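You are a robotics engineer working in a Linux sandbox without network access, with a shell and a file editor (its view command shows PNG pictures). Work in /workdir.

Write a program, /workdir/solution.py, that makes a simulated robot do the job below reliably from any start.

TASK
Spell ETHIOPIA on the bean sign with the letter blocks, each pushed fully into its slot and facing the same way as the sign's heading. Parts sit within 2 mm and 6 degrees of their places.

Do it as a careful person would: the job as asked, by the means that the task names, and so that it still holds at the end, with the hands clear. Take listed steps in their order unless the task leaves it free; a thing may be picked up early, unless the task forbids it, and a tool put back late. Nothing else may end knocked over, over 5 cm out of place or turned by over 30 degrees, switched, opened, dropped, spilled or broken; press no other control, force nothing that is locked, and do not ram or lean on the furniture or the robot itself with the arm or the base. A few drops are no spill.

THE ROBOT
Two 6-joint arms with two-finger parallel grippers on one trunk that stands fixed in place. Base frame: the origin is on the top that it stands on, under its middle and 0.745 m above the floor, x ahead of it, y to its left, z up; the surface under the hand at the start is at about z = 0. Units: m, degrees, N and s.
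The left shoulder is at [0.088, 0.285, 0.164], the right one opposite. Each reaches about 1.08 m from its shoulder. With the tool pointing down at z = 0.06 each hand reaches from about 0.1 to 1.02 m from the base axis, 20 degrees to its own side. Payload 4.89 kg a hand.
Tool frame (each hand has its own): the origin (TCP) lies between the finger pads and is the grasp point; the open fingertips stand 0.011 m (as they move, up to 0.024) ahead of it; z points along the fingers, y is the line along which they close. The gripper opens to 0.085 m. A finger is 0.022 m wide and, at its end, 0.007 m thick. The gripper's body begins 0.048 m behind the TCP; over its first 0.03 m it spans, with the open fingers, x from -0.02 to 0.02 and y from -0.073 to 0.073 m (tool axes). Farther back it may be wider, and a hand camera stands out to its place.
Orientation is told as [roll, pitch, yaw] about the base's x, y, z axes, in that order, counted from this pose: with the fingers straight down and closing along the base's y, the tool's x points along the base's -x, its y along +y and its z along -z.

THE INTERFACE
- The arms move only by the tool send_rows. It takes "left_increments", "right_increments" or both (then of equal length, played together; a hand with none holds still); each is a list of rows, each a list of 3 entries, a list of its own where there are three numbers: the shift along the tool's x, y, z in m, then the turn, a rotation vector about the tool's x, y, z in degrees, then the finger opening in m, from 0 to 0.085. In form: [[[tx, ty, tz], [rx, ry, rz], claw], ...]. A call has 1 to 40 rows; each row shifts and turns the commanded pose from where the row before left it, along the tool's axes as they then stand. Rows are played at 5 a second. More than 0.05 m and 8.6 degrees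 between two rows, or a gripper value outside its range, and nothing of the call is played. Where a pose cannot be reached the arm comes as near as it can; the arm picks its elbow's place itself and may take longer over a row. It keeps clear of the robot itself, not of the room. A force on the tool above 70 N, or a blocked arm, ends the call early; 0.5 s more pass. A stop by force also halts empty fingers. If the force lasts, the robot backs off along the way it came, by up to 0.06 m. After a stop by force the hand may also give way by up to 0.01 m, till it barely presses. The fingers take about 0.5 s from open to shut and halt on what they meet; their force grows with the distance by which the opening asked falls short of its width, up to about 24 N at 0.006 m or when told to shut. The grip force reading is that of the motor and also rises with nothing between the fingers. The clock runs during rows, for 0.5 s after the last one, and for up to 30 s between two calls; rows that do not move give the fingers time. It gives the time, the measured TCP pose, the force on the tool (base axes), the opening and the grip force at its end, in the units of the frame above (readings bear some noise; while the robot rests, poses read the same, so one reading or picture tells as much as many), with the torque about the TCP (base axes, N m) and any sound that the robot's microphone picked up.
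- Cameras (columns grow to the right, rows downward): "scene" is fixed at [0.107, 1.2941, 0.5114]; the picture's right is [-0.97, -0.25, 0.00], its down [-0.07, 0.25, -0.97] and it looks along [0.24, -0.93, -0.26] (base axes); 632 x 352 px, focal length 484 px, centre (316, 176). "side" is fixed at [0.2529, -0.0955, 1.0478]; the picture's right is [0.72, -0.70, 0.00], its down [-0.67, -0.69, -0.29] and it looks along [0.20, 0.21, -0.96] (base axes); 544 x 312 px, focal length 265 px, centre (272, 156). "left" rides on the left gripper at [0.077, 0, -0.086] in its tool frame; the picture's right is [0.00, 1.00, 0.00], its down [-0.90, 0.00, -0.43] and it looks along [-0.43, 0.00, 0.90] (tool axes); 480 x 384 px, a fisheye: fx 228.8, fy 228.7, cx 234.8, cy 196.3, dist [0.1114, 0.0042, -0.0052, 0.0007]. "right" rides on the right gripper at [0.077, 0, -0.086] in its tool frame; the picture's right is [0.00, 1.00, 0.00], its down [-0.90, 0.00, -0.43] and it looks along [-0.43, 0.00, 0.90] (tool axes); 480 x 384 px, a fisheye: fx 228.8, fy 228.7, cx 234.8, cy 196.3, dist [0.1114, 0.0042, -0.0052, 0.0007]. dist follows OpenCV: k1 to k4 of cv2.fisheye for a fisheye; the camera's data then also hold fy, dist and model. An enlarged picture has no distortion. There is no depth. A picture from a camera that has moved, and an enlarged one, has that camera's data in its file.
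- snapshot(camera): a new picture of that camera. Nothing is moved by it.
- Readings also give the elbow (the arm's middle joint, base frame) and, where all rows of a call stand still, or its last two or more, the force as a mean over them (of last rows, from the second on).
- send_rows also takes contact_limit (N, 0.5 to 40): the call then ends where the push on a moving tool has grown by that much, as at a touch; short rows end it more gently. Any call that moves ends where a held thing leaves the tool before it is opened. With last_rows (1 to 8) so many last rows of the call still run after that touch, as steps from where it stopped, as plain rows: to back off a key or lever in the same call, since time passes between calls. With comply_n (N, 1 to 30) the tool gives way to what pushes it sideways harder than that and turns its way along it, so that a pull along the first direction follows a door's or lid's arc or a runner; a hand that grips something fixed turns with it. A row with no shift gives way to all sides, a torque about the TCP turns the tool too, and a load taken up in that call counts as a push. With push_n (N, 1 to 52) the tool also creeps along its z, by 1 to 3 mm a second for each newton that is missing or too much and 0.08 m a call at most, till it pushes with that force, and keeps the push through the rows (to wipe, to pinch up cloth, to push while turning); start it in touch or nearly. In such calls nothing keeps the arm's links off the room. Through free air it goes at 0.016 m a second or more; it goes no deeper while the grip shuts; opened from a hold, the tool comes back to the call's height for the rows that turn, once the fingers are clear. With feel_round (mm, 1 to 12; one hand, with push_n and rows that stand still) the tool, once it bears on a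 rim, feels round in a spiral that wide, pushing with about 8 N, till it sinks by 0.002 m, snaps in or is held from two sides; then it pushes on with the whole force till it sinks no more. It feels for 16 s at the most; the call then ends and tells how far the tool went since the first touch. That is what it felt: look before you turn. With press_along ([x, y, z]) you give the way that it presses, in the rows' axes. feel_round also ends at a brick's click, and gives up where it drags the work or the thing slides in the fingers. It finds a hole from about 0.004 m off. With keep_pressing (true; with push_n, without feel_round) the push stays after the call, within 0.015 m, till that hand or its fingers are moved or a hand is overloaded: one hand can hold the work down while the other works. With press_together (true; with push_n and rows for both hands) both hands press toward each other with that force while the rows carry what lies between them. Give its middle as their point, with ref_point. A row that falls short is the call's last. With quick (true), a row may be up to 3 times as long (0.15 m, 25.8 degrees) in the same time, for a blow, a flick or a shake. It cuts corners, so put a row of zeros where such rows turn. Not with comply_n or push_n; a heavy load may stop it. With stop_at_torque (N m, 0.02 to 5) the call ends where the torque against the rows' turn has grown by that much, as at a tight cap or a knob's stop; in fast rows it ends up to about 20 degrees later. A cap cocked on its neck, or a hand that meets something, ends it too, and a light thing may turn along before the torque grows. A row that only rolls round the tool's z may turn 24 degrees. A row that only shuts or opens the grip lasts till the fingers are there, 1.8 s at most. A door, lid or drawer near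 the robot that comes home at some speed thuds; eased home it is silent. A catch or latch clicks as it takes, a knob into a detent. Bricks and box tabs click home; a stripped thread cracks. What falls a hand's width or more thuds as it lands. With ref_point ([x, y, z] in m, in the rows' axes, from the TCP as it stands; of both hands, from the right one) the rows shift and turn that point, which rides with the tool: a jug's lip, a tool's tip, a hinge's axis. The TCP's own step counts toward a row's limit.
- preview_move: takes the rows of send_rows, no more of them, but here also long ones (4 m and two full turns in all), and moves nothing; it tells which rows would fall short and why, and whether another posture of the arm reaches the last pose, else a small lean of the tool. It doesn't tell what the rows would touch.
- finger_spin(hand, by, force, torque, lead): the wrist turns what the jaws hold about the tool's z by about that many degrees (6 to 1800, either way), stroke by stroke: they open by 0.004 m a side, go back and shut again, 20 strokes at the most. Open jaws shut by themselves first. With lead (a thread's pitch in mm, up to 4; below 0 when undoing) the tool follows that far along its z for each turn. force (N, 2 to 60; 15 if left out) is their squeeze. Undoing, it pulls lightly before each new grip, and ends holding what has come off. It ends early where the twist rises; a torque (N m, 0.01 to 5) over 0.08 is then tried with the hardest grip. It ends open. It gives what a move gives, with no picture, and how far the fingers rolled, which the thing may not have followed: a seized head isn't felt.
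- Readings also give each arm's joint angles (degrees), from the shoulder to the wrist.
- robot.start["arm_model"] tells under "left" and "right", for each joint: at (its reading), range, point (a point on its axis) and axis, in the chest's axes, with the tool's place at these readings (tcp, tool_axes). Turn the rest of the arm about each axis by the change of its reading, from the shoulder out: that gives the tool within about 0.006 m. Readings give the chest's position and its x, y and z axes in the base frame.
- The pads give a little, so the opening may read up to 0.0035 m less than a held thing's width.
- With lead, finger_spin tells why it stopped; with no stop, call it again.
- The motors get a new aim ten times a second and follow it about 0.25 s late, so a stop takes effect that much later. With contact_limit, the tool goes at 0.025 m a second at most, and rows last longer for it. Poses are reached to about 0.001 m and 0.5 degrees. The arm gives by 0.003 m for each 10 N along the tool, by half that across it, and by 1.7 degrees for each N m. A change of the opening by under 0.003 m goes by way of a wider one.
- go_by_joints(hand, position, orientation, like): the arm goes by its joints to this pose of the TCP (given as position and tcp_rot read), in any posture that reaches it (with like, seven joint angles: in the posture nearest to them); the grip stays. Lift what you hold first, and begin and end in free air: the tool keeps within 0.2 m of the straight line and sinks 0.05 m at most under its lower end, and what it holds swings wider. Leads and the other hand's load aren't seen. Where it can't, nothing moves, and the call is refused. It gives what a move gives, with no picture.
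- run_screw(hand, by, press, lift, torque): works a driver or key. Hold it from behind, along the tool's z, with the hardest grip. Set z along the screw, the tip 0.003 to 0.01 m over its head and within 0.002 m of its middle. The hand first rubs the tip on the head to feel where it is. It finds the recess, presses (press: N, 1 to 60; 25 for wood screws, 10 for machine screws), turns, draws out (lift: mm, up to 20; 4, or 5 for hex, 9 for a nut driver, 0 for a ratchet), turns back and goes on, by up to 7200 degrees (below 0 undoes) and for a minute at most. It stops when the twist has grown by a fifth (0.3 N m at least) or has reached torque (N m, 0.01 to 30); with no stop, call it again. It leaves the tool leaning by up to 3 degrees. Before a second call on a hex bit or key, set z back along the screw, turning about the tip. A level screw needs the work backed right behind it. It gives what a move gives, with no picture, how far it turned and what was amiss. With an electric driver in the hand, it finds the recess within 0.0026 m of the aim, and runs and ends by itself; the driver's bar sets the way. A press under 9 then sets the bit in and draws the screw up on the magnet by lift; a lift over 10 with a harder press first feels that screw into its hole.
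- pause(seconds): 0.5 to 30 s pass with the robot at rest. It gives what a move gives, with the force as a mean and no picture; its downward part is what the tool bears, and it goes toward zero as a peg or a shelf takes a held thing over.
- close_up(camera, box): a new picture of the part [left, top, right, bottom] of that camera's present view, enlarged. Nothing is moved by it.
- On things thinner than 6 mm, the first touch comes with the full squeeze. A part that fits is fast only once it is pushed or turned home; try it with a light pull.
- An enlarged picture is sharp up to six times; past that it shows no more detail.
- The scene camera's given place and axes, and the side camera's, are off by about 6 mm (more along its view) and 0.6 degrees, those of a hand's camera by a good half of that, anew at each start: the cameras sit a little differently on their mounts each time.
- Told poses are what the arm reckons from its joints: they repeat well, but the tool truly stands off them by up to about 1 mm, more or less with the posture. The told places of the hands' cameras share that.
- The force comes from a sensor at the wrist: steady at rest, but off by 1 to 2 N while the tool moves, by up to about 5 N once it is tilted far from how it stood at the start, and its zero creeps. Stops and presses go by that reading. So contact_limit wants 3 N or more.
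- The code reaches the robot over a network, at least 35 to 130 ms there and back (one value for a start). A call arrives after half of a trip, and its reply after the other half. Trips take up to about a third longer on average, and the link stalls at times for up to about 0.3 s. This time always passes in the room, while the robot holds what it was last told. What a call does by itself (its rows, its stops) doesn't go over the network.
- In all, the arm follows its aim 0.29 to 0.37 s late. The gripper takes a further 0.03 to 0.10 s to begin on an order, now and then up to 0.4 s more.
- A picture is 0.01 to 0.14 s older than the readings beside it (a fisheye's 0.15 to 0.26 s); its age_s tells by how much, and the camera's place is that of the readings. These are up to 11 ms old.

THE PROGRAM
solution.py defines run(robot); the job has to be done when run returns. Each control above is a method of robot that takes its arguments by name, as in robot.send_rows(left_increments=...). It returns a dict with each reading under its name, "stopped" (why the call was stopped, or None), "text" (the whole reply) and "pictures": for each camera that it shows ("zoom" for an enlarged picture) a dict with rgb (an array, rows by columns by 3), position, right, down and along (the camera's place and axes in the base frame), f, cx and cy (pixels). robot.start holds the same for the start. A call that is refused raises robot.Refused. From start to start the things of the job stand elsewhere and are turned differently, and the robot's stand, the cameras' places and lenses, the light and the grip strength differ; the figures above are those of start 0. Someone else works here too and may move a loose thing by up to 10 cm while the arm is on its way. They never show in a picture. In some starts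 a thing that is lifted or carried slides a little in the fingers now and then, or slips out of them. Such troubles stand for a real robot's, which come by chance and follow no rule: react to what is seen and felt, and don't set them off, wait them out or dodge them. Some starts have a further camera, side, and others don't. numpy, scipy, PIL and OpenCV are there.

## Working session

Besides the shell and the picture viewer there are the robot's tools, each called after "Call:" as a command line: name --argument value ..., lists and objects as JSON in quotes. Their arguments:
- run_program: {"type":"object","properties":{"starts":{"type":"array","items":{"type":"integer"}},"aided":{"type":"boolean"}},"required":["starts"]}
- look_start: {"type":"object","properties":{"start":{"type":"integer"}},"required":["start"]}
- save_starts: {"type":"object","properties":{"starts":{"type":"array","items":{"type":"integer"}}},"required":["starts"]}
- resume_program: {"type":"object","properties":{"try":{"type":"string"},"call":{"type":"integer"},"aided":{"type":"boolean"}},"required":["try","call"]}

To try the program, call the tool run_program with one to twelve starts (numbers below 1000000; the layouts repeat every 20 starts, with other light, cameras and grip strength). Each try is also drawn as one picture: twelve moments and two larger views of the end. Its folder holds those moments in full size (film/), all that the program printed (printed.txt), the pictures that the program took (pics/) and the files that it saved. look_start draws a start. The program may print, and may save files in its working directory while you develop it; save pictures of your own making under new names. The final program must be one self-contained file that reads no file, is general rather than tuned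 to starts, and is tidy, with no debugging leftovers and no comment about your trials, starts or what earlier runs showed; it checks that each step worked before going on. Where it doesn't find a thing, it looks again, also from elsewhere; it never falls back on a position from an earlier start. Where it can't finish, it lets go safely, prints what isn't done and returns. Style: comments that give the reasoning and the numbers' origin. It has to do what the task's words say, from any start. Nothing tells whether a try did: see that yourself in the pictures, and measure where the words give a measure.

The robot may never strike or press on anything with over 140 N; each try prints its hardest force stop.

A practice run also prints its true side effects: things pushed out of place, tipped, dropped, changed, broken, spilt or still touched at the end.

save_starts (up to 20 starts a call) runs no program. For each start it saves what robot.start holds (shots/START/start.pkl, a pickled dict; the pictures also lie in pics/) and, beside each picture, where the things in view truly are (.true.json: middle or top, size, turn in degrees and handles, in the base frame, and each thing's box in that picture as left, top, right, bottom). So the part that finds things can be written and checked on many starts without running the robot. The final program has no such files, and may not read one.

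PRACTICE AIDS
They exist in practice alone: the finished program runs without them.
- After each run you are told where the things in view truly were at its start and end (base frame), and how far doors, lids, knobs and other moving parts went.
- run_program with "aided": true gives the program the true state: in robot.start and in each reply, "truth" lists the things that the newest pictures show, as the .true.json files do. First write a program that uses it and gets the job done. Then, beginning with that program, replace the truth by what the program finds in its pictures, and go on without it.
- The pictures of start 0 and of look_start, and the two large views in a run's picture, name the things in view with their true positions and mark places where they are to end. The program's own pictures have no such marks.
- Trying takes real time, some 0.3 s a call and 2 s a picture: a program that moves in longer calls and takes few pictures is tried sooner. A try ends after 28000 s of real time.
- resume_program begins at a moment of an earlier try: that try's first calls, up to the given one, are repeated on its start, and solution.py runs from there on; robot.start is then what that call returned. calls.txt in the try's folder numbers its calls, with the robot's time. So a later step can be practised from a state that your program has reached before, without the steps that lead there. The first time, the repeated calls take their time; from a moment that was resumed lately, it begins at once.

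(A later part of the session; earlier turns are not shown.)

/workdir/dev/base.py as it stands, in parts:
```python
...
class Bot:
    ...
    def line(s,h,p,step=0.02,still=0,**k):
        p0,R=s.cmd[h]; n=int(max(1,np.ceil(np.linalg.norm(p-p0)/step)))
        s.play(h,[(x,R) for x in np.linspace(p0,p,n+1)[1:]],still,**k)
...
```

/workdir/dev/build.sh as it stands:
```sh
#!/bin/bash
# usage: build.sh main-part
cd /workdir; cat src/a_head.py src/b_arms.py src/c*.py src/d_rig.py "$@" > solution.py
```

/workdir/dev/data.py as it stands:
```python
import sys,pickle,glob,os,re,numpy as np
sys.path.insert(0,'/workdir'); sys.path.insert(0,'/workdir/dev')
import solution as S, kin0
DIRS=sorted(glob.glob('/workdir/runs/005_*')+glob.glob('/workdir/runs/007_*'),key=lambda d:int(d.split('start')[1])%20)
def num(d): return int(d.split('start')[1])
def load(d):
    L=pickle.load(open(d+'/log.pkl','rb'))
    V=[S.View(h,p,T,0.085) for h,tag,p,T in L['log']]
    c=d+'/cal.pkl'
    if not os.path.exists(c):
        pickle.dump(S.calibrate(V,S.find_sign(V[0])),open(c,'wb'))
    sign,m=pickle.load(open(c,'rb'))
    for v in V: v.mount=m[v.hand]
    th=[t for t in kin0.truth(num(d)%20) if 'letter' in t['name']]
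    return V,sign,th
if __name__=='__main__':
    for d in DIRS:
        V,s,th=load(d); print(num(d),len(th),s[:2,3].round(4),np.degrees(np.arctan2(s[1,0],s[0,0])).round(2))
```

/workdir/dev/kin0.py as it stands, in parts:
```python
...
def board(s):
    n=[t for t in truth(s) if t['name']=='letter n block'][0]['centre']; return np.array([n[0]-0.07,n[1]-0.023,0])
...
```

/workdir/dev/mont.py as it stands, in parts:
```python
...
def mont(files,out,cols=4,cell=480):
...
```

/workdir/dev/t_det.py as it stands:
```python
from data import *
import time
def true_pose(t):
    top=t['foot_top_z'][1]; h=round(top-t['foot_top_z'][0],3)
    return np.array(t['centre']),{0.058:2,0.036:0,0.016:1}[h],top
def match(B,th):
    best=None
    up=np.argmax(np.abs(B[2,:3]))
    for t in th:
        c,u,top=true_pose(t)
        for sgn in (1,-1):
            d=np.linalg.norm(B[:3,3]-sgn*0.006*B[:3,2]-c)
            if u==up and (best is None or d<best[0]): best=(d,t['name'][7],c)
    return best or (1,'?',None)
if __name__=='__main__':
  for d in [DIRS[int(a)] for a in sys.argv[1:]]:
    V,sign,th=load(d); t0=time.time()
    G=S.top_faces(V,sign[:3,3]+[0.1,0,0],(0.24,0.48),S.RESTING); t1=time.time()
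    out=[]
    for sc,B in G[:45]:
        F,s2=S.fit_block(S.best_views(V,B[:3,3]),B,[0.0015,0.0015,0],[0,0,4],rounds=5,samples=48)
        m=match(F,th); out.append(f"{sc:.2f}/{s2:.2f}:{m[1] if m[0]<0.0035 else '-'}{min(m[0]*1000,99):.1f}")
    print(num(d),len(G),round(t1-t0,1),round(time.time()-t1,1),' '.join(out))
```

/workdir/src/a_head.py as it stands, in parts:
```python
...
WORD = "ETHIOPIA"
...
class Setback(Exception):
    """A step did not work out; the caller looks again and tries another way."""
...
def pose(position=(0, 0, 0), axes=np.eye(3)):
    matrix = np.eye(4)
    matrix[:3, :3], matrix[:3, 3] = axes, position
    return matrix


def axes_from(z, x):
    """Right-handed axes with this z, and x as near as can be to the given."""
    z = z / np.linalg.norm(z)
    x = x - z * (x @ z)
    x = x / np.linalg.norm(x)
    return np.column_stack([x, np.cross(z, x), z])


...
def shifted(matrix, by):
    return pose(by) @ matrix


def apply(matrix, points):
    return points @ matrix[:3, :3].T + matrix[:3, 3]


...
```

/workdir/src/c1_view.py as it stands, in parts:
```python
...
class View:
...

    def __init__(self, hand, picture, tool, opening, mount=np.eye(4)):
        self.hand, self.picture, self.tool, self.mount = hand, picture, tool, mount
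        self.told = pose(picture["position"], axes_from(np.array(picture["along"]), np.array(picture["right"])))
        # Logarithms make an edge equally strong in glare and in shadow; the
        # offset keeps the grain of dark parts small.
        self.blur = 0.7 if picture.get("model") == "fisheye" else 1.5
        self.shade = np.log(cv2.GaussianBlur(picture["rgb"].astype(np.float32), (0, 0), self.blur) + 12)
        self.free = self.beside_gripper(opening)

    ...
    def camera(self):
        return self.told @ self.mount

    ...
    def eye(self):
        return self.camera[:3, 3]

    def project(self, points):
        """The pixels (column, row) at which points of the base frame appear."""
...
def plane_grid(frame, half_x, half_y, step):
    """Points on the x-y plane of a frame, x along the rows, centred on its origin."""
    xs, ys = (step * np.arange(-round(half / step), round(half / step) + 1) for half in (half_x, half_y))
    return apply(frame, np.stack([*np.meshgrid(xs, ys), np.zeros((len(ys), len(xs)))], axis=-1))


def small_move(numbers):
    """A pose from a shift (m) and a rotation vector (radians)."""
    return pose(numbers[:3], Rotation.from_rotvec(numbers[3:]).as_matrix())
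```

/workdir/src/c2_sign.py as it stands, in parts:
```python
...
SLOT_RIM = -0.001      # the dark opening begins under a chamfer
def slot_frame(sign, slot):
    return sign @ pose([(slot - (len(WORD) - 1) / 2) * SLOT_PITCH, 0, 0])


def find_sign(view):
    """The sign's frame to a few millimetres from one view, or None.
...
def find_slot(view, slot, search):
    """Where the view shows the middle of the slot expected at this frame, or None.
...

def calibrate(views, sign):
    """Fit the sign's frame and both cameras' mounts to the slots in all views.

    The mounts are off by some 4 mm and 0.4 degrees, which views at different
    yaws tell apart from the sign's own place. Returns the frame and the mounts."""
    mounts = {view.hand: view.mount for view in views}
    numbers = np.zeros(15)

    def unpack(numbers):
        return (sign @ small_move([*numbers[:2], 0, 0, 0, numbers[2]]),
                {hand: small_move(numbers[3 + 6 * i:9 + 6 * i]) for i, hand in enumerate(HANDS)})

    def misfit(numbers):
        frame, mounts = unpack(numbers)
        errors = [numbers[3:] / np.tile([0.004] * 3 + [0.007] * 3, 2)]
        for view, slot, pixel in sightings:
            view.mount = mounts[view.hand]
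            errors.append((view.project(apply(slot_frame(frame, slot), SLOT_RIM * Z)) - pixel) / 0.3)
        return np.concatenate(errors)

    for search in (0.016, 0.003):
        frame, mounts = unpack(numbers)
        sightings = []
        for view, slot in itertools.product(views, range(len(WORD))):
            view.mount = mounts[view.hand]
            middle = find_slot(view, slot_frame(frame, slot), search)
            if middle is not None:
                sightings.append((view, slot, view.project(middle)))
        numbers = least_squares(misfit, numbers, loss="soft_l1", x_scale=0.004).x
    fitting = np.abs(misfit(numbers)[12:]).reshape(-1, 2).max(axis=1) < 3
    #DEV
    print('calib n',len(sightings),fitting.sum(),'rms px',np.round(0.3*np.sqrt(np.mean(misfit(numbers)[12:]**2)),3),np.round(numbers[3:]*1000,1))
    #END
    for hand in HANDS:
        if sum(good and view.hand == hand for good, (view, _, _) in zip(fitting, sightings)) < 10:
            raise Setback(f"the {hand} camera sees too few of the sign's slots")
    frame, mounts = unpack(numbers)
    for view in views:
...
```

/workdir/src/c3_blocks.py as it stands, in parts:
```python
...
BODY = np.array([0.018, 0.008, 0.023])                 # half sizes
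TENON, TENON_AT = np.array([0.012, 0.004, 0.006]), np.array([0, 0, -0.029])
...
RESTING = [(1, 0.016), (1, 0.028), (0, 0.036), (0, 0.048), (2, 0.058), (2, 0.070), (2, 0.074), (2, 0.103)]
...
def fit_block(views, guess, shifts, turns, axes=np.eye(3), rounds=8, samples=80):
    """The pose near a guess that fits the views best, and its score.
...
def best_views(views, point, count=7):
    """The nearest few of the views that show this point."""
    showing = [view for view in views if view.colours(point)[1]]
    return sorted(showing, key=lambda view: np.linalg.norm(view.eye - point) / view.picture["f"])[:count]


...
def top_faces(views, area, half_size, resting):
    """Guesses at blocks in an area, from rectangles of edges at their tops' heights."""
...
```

```bash
cd /workdir && cat >> src/c3_blocks.py <<'E'


# Points in and on a block, 4 to 6 mm apart, to test for overlap.
def box_points(half, counts):
    return np.stack(np.meshgrid(*(np.linspace(-h, h, n) for h, n in zip(half, counts))), axis=-1).reshape(-1, 3)


def depth_in_box(points, frame, half):
    """How deep points lie in a box; outside of it, minus their distance."""
    beyond = np.abs((points - frame[:3, 3]) @ frame[:3, :3]) - half
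    return -np.linalg.norm(np.maximum(beyond, 0), axis=-1) - np.minimum(beyond.max(axis=-1), 0)


def overlap(a, b):
    """Whether two poses cannot both be blocks."""
    return depth_in_box(apply(a, box_points(BODY, (7, 3, 9))), b, BODY).max() > 0.004


def turned(block, axis):
    """The same body turned half round one of its own axes."""
    return block @ pose(axes=np.diag(2 * axis - 1))


def woodiness(views, block):
    """How much redder than the body the place of the tenon looks."""
    points = apply(block, TENON_AT + box_points(TENON * [0.6, 0.3, 0.3], (3, 1, 2)) - 0.002 * Z)
    reds = []
    for view in views:
        colours, free = view.colours(points)
        if free.all() and not hidden(view.eye, points, [(block, BODY)]).any():
            reds.append(np.mean(colours[:, 0] - colours[:, 2]))
    return np.median(reds) if reds else 0.0


def hidden(eye, points, boxes):
    """Which of the points lie behind one of the boxes (frame, half sizes)."""
    behind = np.zeros(points.shape[:-1], bool)
    for frame, half in boxes:
        start, way = (eye - frame[:3, 3]) @ frame[:3, :3], (points - eye) @ frame[:3, :3] + 1e-12
        near, far = np.sort([(-half - start) / way, (half - start) / way], axis=0)
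        behind |= (near.max(axis=-1) < far.min(axis=-1)) & (near.max(axis=-1) < 1) & (far.min(axis=-1) > 0)
    return behind


def find_blocks(views, area, half_size):
    found = []
    for score, guess in top_faces(views, area, half_size, RESTING):
        if score < 0.42 or any(overlap(guess, other) for other in found):
            continue
        near = best_views(views, guess[:3, 3])
        block, fit = fit_block(near, guess, [0.0015, 0.0015, 0], [0, 0, 4], rounds=6, samples=48)
        if abs(block[2, 2]) < 0.5:
            ends = [woodiness(near, end) for end in (block, turned(block, X))]
            block = block if ends[0] > ends[1] else turned(block, X)
            print('  ends',np.round(ends,2),end='')  #DEV
        print(f' {score:.2f}/{fit:.2f}',end='')  #DEV
        found.append(block)
    return found
E
dev/build.sh src/z_collect.py
cat > dev/t_det2.py <<'E'
from data import *
from t_det import *
from multiprocessing import Pool
import io,contextlib,cv2
cv2.setNumThreads(1)
def job(d):
    V,sign,th=load(d); o=io.StringIO()
    with contextlib.redirect_stdout(o): F=S.find_blocks(V,sign[:3,3]+[0.1,0,0],(0.24,0.48))
    res=[]
    for B in F:
        e,n,c=match(B,th); e=np.linalg.norm(B[:3,3]-0.006*B[:3,2]-c) if c is not None else 1
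        res.append((B,n,e))
    pickle.dump(res,open(d+'/det.pkl','wb'))
    return f"{num(d)} n={len(F)} "+' '.join(f'{n}{e*1000:.1f}' for _,n,e in res)+' |'+o.getvalue()[-75:]
with Pool(2) as p: print('\n'.join(p.map(job,DIRS)))
E
cd dev && OMP_NUM_THREADS=1 python t_det2.py
```

```text
0 n=12 i1.8 n1.3 o2.0 k3.0 l1.2 c0.8 a3.4 h3.2 i1.0 p3.0 t2.1 e0.5 |0.70/0.61 0.63/0.66  ends [0.09 0.53] 0.60/0.61  ends [0.02 0.57] 0.57/0.61
21 n=12 k1.4 n1.2 c0.9 i0.7 l0.0 e0.9 p1.7 t2.0 h1.6 o0.7 a2.4 i0.7 |74/0.70 0.70/0.67 0.65/0.66 0.64/0.59 0.61/0.64  ends [0.67 0.19] 0.61/0.58
22 n=12 o1.7 p1.5 n2.0 t1.6 k2.3 i1.6 c1.9 i1.9 e2.0 h2.4 a3.2 l2.7 |0.62] 0.77/0.64 0.74/0.69 0.73/0.67 0.72/0.65 0.70/0.65 0.66/0.67 0.62/0.66
23 n=12 a0.3 n0.5 k0.7 e1.1 c0.9 t0.8 l1.1 i0.6 o0.3 h0.2 p0.9 i0.3 |74/0.72 0.69/0.68 0.69/0.61 0.67/0.61 0.66/0.70  ends [0.56 0.08] 0.60/0.63
4 n=12 i1.6 n2.1 e1.6 k1.7 c1.5 h2.1 l1.6 o2.0 p1.3 a1.9 t1.2 i1.5 | ends [0.6  0.06] 0.67/0.67 0.65/0.64 0.64/0.68  ends [0.64 0.1 ] 0.63/0.58
25 n=12 k1.3 t1.4 n1.3 e1.4 c0.7 i1.0 l0.3 p1.0 i0.7 o1.4 h0.7 a1.6 |/0.70 0.76/0.64 0.75/0.71 0.75/0.74 0.65/0.63 0.63/0.56 0.63/0.61 0.61/0.62
26 n=12 h1.6 n1.9 o0.3 l0.5 k1.9 t0.5 c0.4 p1.3 i1.5 e2.0 a2.7 i0.3 |0.21] 0.77/0.66 0.76/0.71 0.72/0.68 0.65/0.67 0.59/0.59 0.55/0.59 0.50/0.67
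27 n=14 h1.1 a1.2 n1.3 k1.7 c1.1 t1.0 i2.2 l1.4 e1.1 i1.1 p2.4 o1.3 i227.8 a14.5 |0.60/0.67 0.57/0.60  ends [0.12 0.27] 0.47/0.47  ends [0.2  0.49] 0.43/0.54
8 n=12 t1.1 h1.7 k1.9 n1.1 i0.6 c0.8 a2.5 e2.2 l1.3 p2.8 o2.2 i0.5 |76/0.72 0.75/0.70 0.71/0.72  ends [0.62 0.16] 0.71/0.68 0.68/0.56 0.60/0.66
29 n=12 n1.8 a2.2 i1.8 i1.8 o0.9 c0.7 k2.3 l0.9 e2.4 t2.7 p3.0 h2.3 |/0.76 0.80/0.72 0.79/0.73 0.76/0.72 0.71/0.67 0.67/0.68 0.65/0.68 0.56/0.64
30 n=12 n2.0 k2.3 c1.1 l1.5 e1.5 a2.3 o2.0 i1.7 t1.2 h2.1 i2.1 p2.8 |/0.75 0.72/0.71 0.72/0.67 0.69/0.68 0.64/0.66 0.64/0.65 0.62/0.68 0.61/0.67
31 n=12 k1.8 n1.5 c1.1 h0.7 i0.6 l0.8 t1.1 o1.7 p2.4 a2.6 e2.0 i1.1 |/0.65 0.76/0.71 0.69/0.65 0.69/0.66 0.66/0.64 0.65/0.68 0.64/0.60 0.63/0.66
32 n=12 n1.0 k1.4 h1.3 l0.4 c0.9 i1.1 o0.8 e0.9 i2.4 t1.7 p2.0 a1.9 |0.07] 0.72/0.64 0.68/0.66 0.68/0.67 0.66/0.59 0.63/0.62 0.62/0.67 0.59/0.64
13 n=12 k1.6 e1.7 i1.3 c1.0 n1.2 a1.4 l1.5 p3.0 i1.7 t2.4 o2.0 h1.9 |1 0.15] 0.74/0.67 0.73/0.63 0.73/0.66 0.65/0.63  ends [0.62 0.17] 0.65/0.61
34 n=12 n1.0 k1.2 c1.1 o1.1 l1.4 i1.3 p1.6 e1.4 i0.7 h2.3 a2.0 t1.3 |71/0.68 0.71/0.68 0.68/0.69  ends [0.61 0.14] 0.67/0.65 0.66/0.69 0.65/0.64
15 n=12 k1.2 p0.7 c0.5 i0.8 n0.9 i0.3 l0.2 t0.5 e0.4 o1.7 a2.3 h1.0 |/0.73 0.78/0.77 0.76/0.70 0.75/0.71 0.74/0.65 0.69/0.67 0.68/0.67 0.64/0.61
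36 n=12 n0.9 k1.3 c0.6 l0.9 i0.9 t1.0 i1.2 o0.4 e1.3 a1.4 h1.7 p1.5 |3 0.19] 0.71/0.64  ends [0.69 0.11] 0.68/0.70 0.66/0.69 0.62/0.67 0.59/0.68
17 n=12 e0.6 t1.3 k1.7 n1.5 i1.0 c0.9 l0.6 o0.3 i1.8 p1.6 h0.9 a2.0 |76/0.73 0.76/0.74 0.74/0.61 0.70/0.66  ends [0.14 0.7 ] 0.67/0.61 0.59/0.68
```

```bash
cd /workdir/dev && cat > t_err.py <<'E'
from data import *
from t_det import *
import cv2
rows=[]; faces={}
for d in DIRS:
    V,sign,th=load(d); res=pickle.load(open(d+'/det.pkl','rb'))
    for B,n,e in res:
        if e>0.005: print('false',num(d),B[:3,3].round(3),B[2,:3].round(1),sign[:2,3].round(3)); continue
        c=match(B,th)[2]; err=[]
        for h in S.HANDS:
            vs=S.best_views([v for v in V if v.hand==h],B[:3,3])
            if len(vs)<3: err+= [np.nan]*3; continue
            F,_=S.fit_block(vs,B,[0.0015,0.0015,0.0015],[0,0,2])
            err+=list((F[:3,3]-0.006*F[:3,2]-c)*1000)
        rows.append([*(c-sign[:3,3])[:2],*((B[:3,3]-0.006*B[:3,2]-c)[:2]*1000),*err])
R=np.array(rows); np.set_printoptions(precision=1,suppress=True,linewidth=200)
for x0,x1 in [(0,0.14),(0.14,0.4)]:
  for y0,y1 in [(-.5,-.1),(-.1,.1),(.1,.22),(.22,.5)]:
    m=(R[:,0]>x0)&(R[:,0]<=x1)&(R[:,1]>y0)&(R[:,1]<=y1); print(x0,y0,m.sum(),np.nanmean(R[m,2:],0),np.nanstd(R[m,2:],0))
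E
python t_err.py 2>&1 | grep -v -i warn
```

```text
false 27 [0.301 0.347 0.008] [ 0. -1.  0.] [0.226 0.076]
false 27 [0.463 0.069 0.02 ] [ 0. -1.  0.] [0.226 0.076]
0 -0.5 47 [-0.1  0.3 -0.   0.3 -0.6 -0.4 -0.2 -0.1] [0.7 0.7 0.8 0.6 0.4 1.1 1.4 0.8]
0 -0.1 32 [-0.2  0.  -0.2  0.4 -0.8 -0.2 -0.2 -0.5] [1.1 0.9 0.7 0.6 0.5 1.4 1.3 0.5]
0 0.1 31 [ 0.2 -0.2 -0.3  0.1 -0.3  0.5 -0.2 -0.3] [1.4 1.1 0.9 0.7 0.7 1.7 1.3 0.6]
0 0.22 21 [ 0.2  0.  -0.6  0.6 -0.5  0.3  0.1 -0.5] [1.7 1.3 1.5 1.2 1.1 2.  1.3 0.7]
0.14 -0.5 30 [-0.2  0.1 -0.1  0.1 -0.4 -0.2 -0.8 -0.3] [0.8 0.6 0.9 0.6 0.6 1.4 1.6 1.1]
0.14 -0.1 23 [-0.1 -0.1 -0.1  0.5 -0.8  0.2 -0.8 -0.3] [1.2 0.8 0.7 0.4 0.5 1.7 1.7 0.7]
0.14 0.1 20 [ 0.5 -0.1  0.1  0.3 -1.   0.6 -0.2  0.3] [1.4 1.3 0.6 0.5 0.9 1.8 1.7 1. ]
0.14 0.22 12 [ 0.1 -0.6  0.2 -0.1 -0.8  0.3 -0.5 -0.4] [1.9 1.4 1.  1.4 1.  2.3 1.4 0.9]
```

```bash
cd /workdir/dev && cat > t_cal2.py <<'E'
from data import *
from t_det import *
from scipy.optimize import least_squares
np.set_printoptions(precision=1,suppress=True,linewidth=200)
for d in DIRS[:12]:
    V,sign,th=load(d); res=pickle.load(open(d+'/det.pkl','rb')); ts=kin0.board(num(d)%20)-[0.06,0,0]
    out=[]
    for h in S.HANDS:
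        vs=[v for v in V if v.hand==h]; sg=[]
        for v in vs:
            for i in range(8):
                m=S.find_slot(v,S.slot_frame(sign,i),0.004)
                if m is not None: sg.append((v,i,v.project(m)))
        def mis(n):
            fr=sign@S.small_move([n[0],n[1],0,0,0,n[2]]); e=[n[3:]/([0.004]*3+[0.007]*3)]
            for v,i,p in sg:
                v.mount=S.small_move(n[3:]); e.append((v.project(S.apply(S.slot_frame(fr,i),S.SLOT_RIM*S.Z))-p)/0.3)
            return np.concatenate(e)
        n=least_squares(mis,np.zeros(9),loss='soft_l1',x_scale=0.004).x; r=mis(n)[6:]*0.3
        for v in vs: v.mount=S.small_move(n[3:])
        fr=sign@S.small_move([n[0],n[1],0,0,0,n[2]])
        E=[]
        for B,nm,e in res:
            w=S.best_views(vs,B[:3,3])
            if e>0.005 or len(w)<4: continue
            F,_=S.fit_block(w,B,[0.0015,0.0015,0.0015],[0,0,2],rounds=6,samples=48); E.append((F[:3,3]-0.006*F[:3,2]-match(B,th)[2])*1000)
        out.append(f"{h[0]} n{len(sg)} rms{np.sqrt(np.mean(r**2)):.2f} sign{(fr[:2,3]-ts[:2])*1000} yaw{np.degrees(np.arctan2(fr[1,0],fr[0,0]))+90:.2f} blk{np.mean(E,0)}+-{np.std(E,0)}")
    print(num(d),' | '.join(out))
E
python t_cal2.py
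```

```text
0 r n33 rms0.18 sign[0.1 0.4] yaw0.01 blk[ 0.2  0.5 -0.5]+-[0.4 0.6 0.4] | l n24 rms0.20 sign[ 2.6 -0.7] yaw-0.00 blk[ 2.7 -0.6  0.2]+-[0.3 0.3 0.6]
21 r n33 rms0.23 sign[-0.3  0.1] yaw-0.03 blk[-0.3 -0.1 -0. ]+-[0.4 0.7 0.5] | l n24 rms0.17 sign[-1.1 -1.6] yaw0.02 blk[-0.8 -1.5 -0.6]+-[0.5 0.4 0.8]
22 r n31 rms0.16 sign[-1.9  0.7] yaw0.10 blk[-1.5  0.9 -0.8]+-[0.4 0.3 0.5] | l n25 rms0.13 sign[-0.2  2.3] yaw-0.01 blk[ 0.   2.3 -0.3]+-[0.4 0.2 0.6]
23 r n31 rms0.31 sign[-0.8 -0.1] yaw0.02 blk[-0.5  0.2 -0.9]+-[0.2 0.4 0.8] | l n24 rms0.25 sign[0.6 0.4] yaw0.04 blk[ 0.8  0.1 -0.5]+-[0.6 0.7 0.4]
4 r n32 rms0.27 sign[-0.9 -0.2] yaw-0.04 blk[-0.6 -0.6 -0.6]+-[0.4 0.3 0.6] | l n24 rms0.24 sign[-1.7 -1.9] yaw-0.02 blk[-1.7 -1.4 -0.8]+-[0.2 0.6 0.5]
25 r n32 rms0.17 sign[-0.4  0.3] yaw0.07 blk[-0.2  0.3 -0.8]+-[0.2 0.2 0.5] | l n24 rms0.22 sign[ 0.7 -1.9] yaw-0.01 blk[ 0.9 -1.8 -0.6]+-[0.2 0.3 0.3]
26 r n32 rms0.15 sign[-0.3  0.6] yaw0.01 blk[ 0.1  0.7 -0.4]+-[0.4 0.6 0.3] | l n24 rms0.17 sign[-1.8  2. ] yaw-0.01 blk[-1.7  1.1 -1.1]+-[0.2 1.9 1.4]
27 r n32 rms0.17 sign[0.3 1. ] yaw-0.02 blk[ 0.8  1.  -0.9]+-[0.4 0.4 0.4] | l n25 rms0.26 sign[1.6 0. ] yaw-0.01 blk[ 2.  -0.2 -0.1]+-[0.4 0.6 0.5]
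8 r n26 rms0.30 sign[-0.3  0.9] yaw-0.21 blk[ 0.1  0.6 -0.7]+-[0.5 0.3 0.4] | l n25 rms0.21 sign[1.5 0.7] yaw-0.10 blk[ 1.7  0.8 -0.2]+-[0.2 0.3 0.3]
29 r n33 rms0.14 sign[-0.7 -0.2] yaw-0.05 blk[-0.4 -0.4 -0.1]+-[0.2 0.3 0.3] | l n23 rms0.15 sign[-2.5 -0.6] yaw0.07 blk[-2.4 -0.3 -0.6]+-[0.3 0.1 0.2]
30 r n32 rms0.16 sign[-1.1 -0.4] yaw0.00 blk[-1.  -0.4 -0.8]+-[0.2 0.2 0.4] | l n24 rms0.16 sign[-2.4  0.2] yaw-0.02 blk[-2.4  0.2 -0.2]+-[0.3 0.1 0.4]
31 r n32 rms0.15 sign[-0.6  0.6] yaw0.09 blk[-0.4  0.8 -0.3]+-[0.3 0.3 0.3] | l n24 rms0.34 sign[0.4 1.2] yaw0.21 blk[ 0.6  1.7 -1. ]+-[0.5 0.7 0.5]
```

```bash
cd /workdir && python - <<'E'
s=open('src/c2_sign.py').read()
i=s.index('def calibrate')
s=s[:i]+'''def calibrate(views, sign):
    """Fit the sign's frame and a hand camera's mount to the slots in its views.

    The mount is off by some 4 mm and 0.4 degrees, which views at different
    yaws tell apart from the sign's own place. Returns the frame and the mount."""
    def unpack(numbers):
        for view in views:
            view.mount = small_move(numbers[3:])
        return sign @ small_move([*numbers[:2], 0, 0, 0, numbers[2]])

    def misfit(numbers):   # in units of what is to be expected: 0.3 pixels for a slot
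        frame = unpack(numbers)
        errors = [(view.project(apply(slot_frame(frame, slot), SLOT_RIM * Z)) - pixel) / 0.3
                  for view, slot, pixel in sightings]
        return np.concatenate([numbers[3:] / np.repeat([0.004, 0.007], 3), *errors])

    numbers = np.zeros(9)
    for search in (0.016, 0.003):
        frame, sightings = unpack(numbers), []
        for view, slot in itertools.product(views, range(len(WORD))):
            middle = find_slot(view, slot_frame(frame, slot), search)
            if middle is not None:
                sightings.append((view, slot, view.project(middle)))
        numbers = least_squares(misfit, numbers, loss="soft_l1", x_scale=0.004).x
    if np.sum(np.abs(misfit(numbers)[6:]).reshape(-1, 2).max(axis=1) < 3) < 12:
        raise Setback(f"the {views[0].hand} camera sees too few of the sign's slots")
    return unpack(numbers), views[0].mount


'''
open('src/c2_sign.py','w').write(s)
s=open('src/c1_view.py').read()
s=s.replace('''    def __init__(self, hand, picture, tool, opening, mount=np.eye(4)):
        self.hand, self.picture, self.tool, self.mount = hand, picture, tool, mount
''','''    def __init__(self, hand, picture, tool, opening, mount=np.eye(4), offset=np.zeros(3)):
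        self.hand, self.picture, self.tool, self.mount, self.offset = hand, picture, tool, mount, offset
''').replace("return self.told @ self.mount","return shifted(self.told, self.offset) @ self.mount")
open('src/c1_view.py','w').write(s)
s=open('dev/data.py').read()
s=s.replace("pickle.dump(S.calibrate(V,S.find_sign(V[0])),open(c,'wb'))","s0=S.find_sign(V[0]); pickle.dump({h:S.calibrate([v for v in V if v.hand==h],s0) for h in S.HANDS},open(c,'wb'))")
s=s.replace("""    sign,m=pickle.load(open(c,'rb'))
    for v in V: v.mount=m[v.hand]""","""    m=pickle.load(open(c,'rb')); sign=m['right'][0]
    for v in V: v.mount=m[v.hand][1]; v.offset=sign[:3,3]-m[v.hand][0][:3,3]""")
open('dev/data.py','w').write(s)
s=open('src/c3_blocks.py').read()
s=s.replace(".max() > 0.004",".max() > 0.0025")
open('src/c3_blocks.py','w').write(s)
E
rm runs/*/cal.pkl; dev/build.sh src/z_collect.py; cd dev; sed -i 's/e=np.linalg.norm(B\[:3,3\]-0.006\*B\[:3,2\]-c)/e=np.linalg.norm(B[:3,3]-0.006*B[:3,2]-c-[*(sign[:2,3]-kin0.board(num(d)%20)[:2]+[0.06,0]),0])/' t_det2.py; OMP_NUM_THREADS=1 python t_det2.py
cat > t_faces.py <<'E'
from data import *
import cv2,mont
best={}
for d in DIRS:
    V,sign,th=load(d); res=pickle.load(open(d+'/det.pkl','rb'))
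    for B,n,e in res:
        if e>0.004: continue
        for F in (B,S.turned(B,S.Z)):
            face=F@S.pose([0,-0.008,0],S.axes_from(-S.Y,S.X)); g=S.plane_grid(face,0.018,0.023,0.00025)[::-1]
            for v in V:
                r=v.eye-face[:3,3]; dist=np.linalg.norm(r); q=(r@face[:3,2])/dist**2
                if q<2: continue
                c,fr=v.colours(g)
                if not fr.all() or S.hidden(v.eye,g[::10,::10],[(o,S.BODY) for o,_,_ in res if o is not B]).any(): continue
                im=np.exp(c[...,1])-12; im/=np.percentile(im,75)
                if im[40:-40,40:-40].min()<0.45: best.setdefault(n,[]).append((q,im))
T=[]; M={}
for n in sorted(best):
    l=sorted(best[n],key=lambda a:-a[0])[:12]; m=np.median([a[1] for a in l],0); M[n]=m; print(n,len(best[n]),l[0][0].round(1),end='; ')
    t=cv2.cvtColor(np.clip(m*220,0,255).astype(np.uint8),cv2.COLOR_GRAY2BGR); t=cv2.resize(t,None,fx=2,fy=2)
    for k in range(-15,16,5): cv2.line(t,(145+k*8,0),(145+k*8,8),(0,0,255)); cv2.line(t,(0,185+k*8),(8,185+k*8),(0,0,255))
    T.append(t)
pickle.dump(M,open('/tmp/letters.pkl','wb'))
mont.mont(T,'/tmp/a.png',4,370)
E
python t_faces.py
```

```text
0 n=12 o0.2 n0.5 k0.4 a0.3 i0.5 i1.2 c0.4 h0.1 l0.4 e0.3 t0.7 p0.3 |0.77/0.73  ends [0.62 0.02] 0.73/0.69  ends [0.08 0.61] 0.71/0.67 0.70/0.70
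21 n=12 k0.2 n0.2 c0.1 i0.3 e0.0 l0.1 p0.5 t0.6 h0.4 a0.1 o0.0 i0.5 |75/0.71 0.71/0.70 0.65/0.67 0.65/0.65 0.64/0.63  ends [0.7  0.19] 0.63/0.58
22 n=12 o0.3 n0.5 p0.3 t0.1 k0.1 c0.5 e0.3 i1.6 i0.5 h0.2 l0.3 a0.3 |81/0.69  ends [0.18 0.64] 0.79/0.65 0.79/0.72 0.73/0.69 0.69/0.68 0.65/0.68
23 n=12 a0.1 n0.3 k0.1 c0.5 e0.2 l0.3 t0.4 h0.9 o1.1 i0.1 p0.3 i0.6 |76/0.74 0.72/0.64 0.72/0.61 0.71/0.69 0.66/0.69  ends [0.56 0.08] 0.65/0.62
4 n=12 i0.3 k0.5 n0.3 e0.5 c0.1 h0.2 o0.5 l0.7 i0.6 p1.1 a1.0 t0.4 | ends [0.63 0.1 ] 0.68/0.61  ends [0.59 0.06] 0.66/0.68 0.64/0.64 0.63/0.69
25 n=12 k0.2 n0.2 t0.0 i0.4 c0.3 e0.5 p0.4 l0.2 i0.3 a0.4 h0.3 o0.2 |/0.74 0.79/0.74 0.78/0.77 0.76/0.72 0.70/0.70 0.69/0.66 0.69/0.64 0.68/0.66
26 n=12 h0.2 n0.1 k0.2 c0.1 t0.5 o0.3 l0.3 i0.0 p0.7 e0.3 a0.5 i0.1 |/0.67 0.79/0.75 0.78/0.73 0.77/0.73 0.76/0.71 0.69/0.67 0.64/0.66 0.53/0.68
27 n=13 h0.2 a0.8 n0.4 k0.5 c0.3 t0.1 i0.7 l0.3 e0.6 i0.7 o1.0 p0.6 i227.3 |74/0.72 0.71/0.68 0.71/0.67 0.64/0.64 0.60/0.68  ends [0.11 0.28] 0.48/0.46
8 n=12 k0.3 t0.3 h0.6 i0.3 n0.3 c0.3 a0.4 e0.2 o0.8 l0.3 p0.4 i0.4 |79/0.73 0.79/0.72 0.76/0.60 0.74/0.73  ends [0.64 0.17] 0.70/0.68 0.64/0.68
29 n=12 i0.6 n0.5 a0.1 i0.4 c0.4 o0.4 k0.2 l0.3 e0.5 t0.2 p0.2 h0.4 |/0.74 0.82/0.77 0.81/0.75 0.77/0.72 0.73/0.69 0.70/0.69 0.65/0.68 0.58/0.67
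30 n=12 k0.0 n0.2 c0.0 l0.3 e0.3 o0.2 a0.1 i0.4 h0.3 t0.2 i0.6 p0.5 |/0.76 0.76/0.69 0.76/0.74 0.72/0.70 0.70/0.69 0.68/0.67 0.67/0.71 0.64/0.70
31 n=12 n0.7 k0.7 c0.5 h0.4 i0.8 l0.3 t0.7 o0.7 e0.6 p0.7 a0.9 i0.2 |/0.67 0.78/0.72 0.70/0.67 0.70/0.67 0.68/0.61 0.67/0.64 0.65/0.68 0.64/0.67
32 n=12 n0.3 h0.5 k0.1 c0.4 l0.2 i0.9 i0.1 o0.2 e0.2 t0.3 p0.4 a0.1 |0.08] 0.76/0.67 0.73/0.64 0.72/0.70 0.70/0.69 0.69/0.67 0.67/0.71 0.61/0.67
13 n=12 e0.4 k0.3 n0.2 a0.5 c0.1 i0.4 l0.3 p1.3 i0.3 t0.5 h0.1 o0.3 |5 0.15] 0.76/0.68 0.74/0.67 0.74/0.67  ends [0.67 0.17] 0.74/0.65 0.70/0.67
34 n=12 n0.3 k0.4 c0.4 o0.5 i0.3 e0.5 p0.4 l0.2 a0.7 i0.2 h0.5 t0.3 |74/0.70 0.73/0.71 0.71/0.70 0.71/0.72  ends [0.61 0.14] 0.71/0.65 0.69/0.66
15 n=12 k0.2 p0.6 i0.2 n0.2 c0.3 i0.2 e0.2 l0.2 t0.1 o0.3 a0.6 h0.1 |/0.74 0.81/0.78 0.76/0.67 0.76/0.71 0.76/0.72 0.70/0.70 0.70/0.68 0.68/0.65
36 n=12 n0.6 k0.2 c0.3 l0.2 i0.1 o0.3 i0.4 t0.4 e0.6 a0.2 h0.4 p0.1 |73/0.73 0.73/0.68  ends [0.7  0.11] 0.70/0.71 0.66/0.70 0.66/0.69 0.62/0.70
17 n=12 e0.8 k0.1 t0.4 n0.4 i0.1 c0.2 l0.1 o0.2 i0.2 p0.3 h0.5 a0.2 |76/0.74 0.75/0.75 0.75/0.64 0.74/0.68  ends [0.14 0.7 ] 0.72/0.64 0.63/0.69
a 12 3.5; e 10 3.5; h 4 3.6; i 27 3.7; o 3 2.1; p 4 2.1; 
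```

View /tmp/a.png

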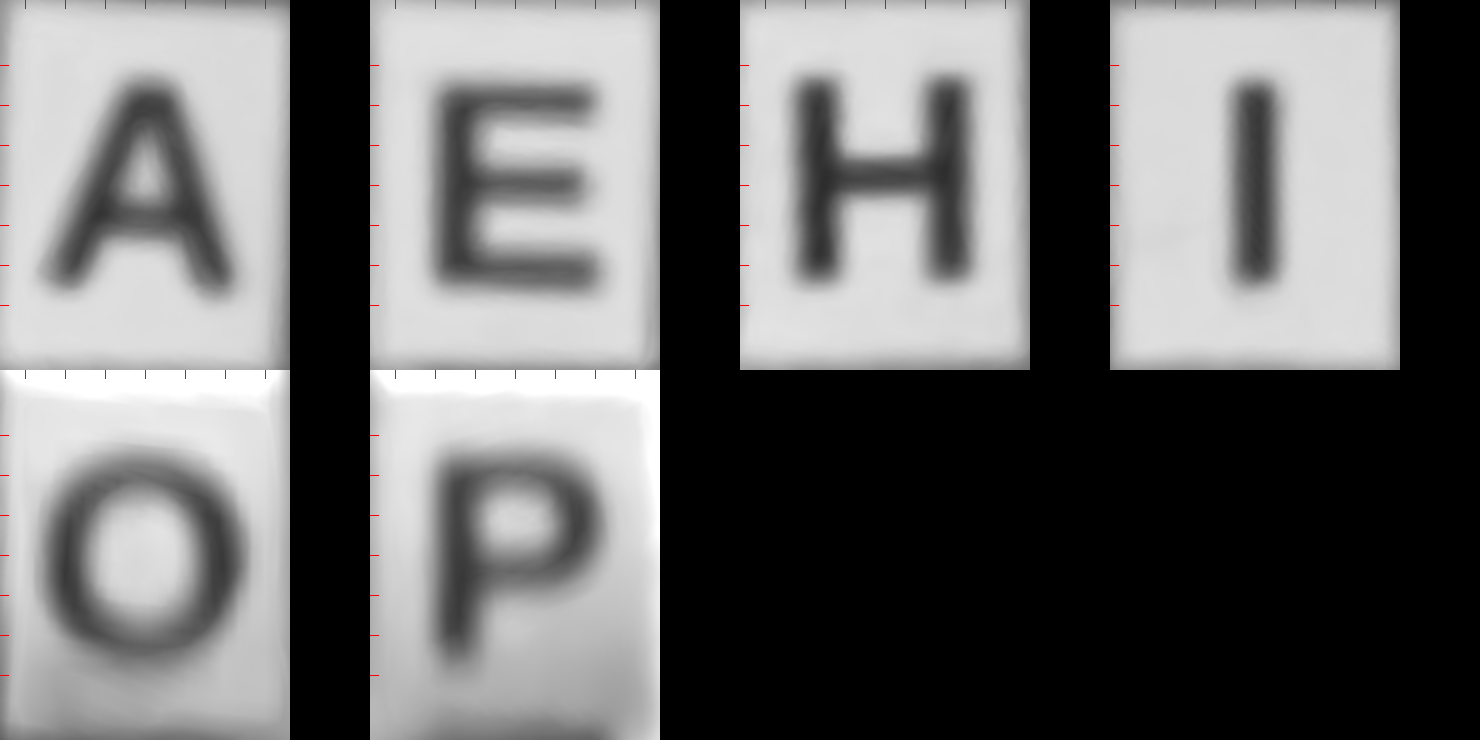

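```bash
cd /workdir/dev && sed -i 's/if q<2: continue/if q<1.3 or n not in "tclnk": continue/; s/mont.mont(T,.\/tmp\/a.png.,4,370)/mont.mont(T,"\/tmp\/a.png",5,370)/' t_faces.py && python t_faces.py
```

```text
c 10 1.4; k 8 1.4; l 18 1.5; n 29 1.5; t 26 2.0; 
```

View /tmp/a.png

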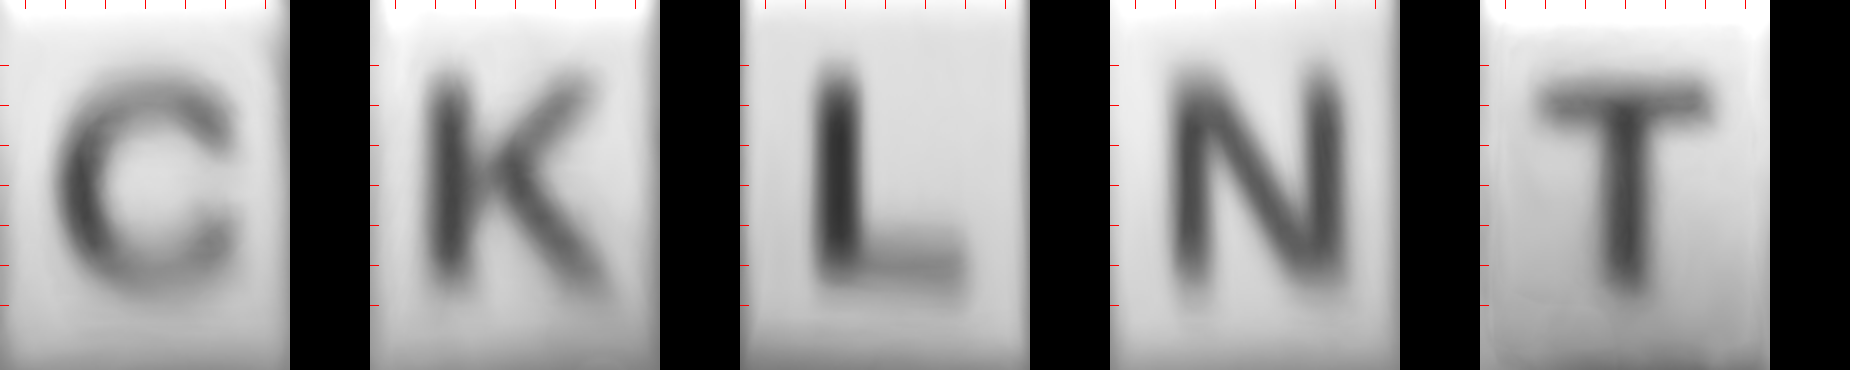

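```bash
cd /workdir/dev && df -h /workdir | tail -1 && cat > t_mosaic.py <<'E'
from data import *
import cv2
V,sign,th=load(DIRS[9]); out=[]
for z,yc,hy,boxes in [(0.028,0.13,0.035,[(0.28,0.015)]),(0.057,0,0.05,[(0.185,0.035)]),(0.012,0.06,0.135,[(0.29,0.125)])]:
    st=0.0004; g=S.plane_grid(sign@S.pose([0,yc,z-0.057]),0.31,hy,st); C=[]
    for v in V:
        c,f=v.colours(g); c[~f]=np.nan; C.append(c)
    im=np.clip((np.exp(np.nanmedian(C,0))-12)*1.6,0,255).astype(np.uint8)[...,::-1].copy(); h,w=im.shape[:2]
    for hx,hyy in boxes:
        for sx in (-1,1):
            for sy in (-1,1): cv2.drawMarker(im,(int(w/2+sx*hx/st),int(h/2+sy*hyy/st)),(0,0,255),0,14)
    out.append(im if z>0.02 else np.vstack([im[:60],im[-60:]]))
cv2.imwrite('/tmp/a.png',np.vstack(out))
E
python t_mosaic.py 2>/dev/null
```

```text
/dev/vda        252G  1.8G   80G   3% /
```

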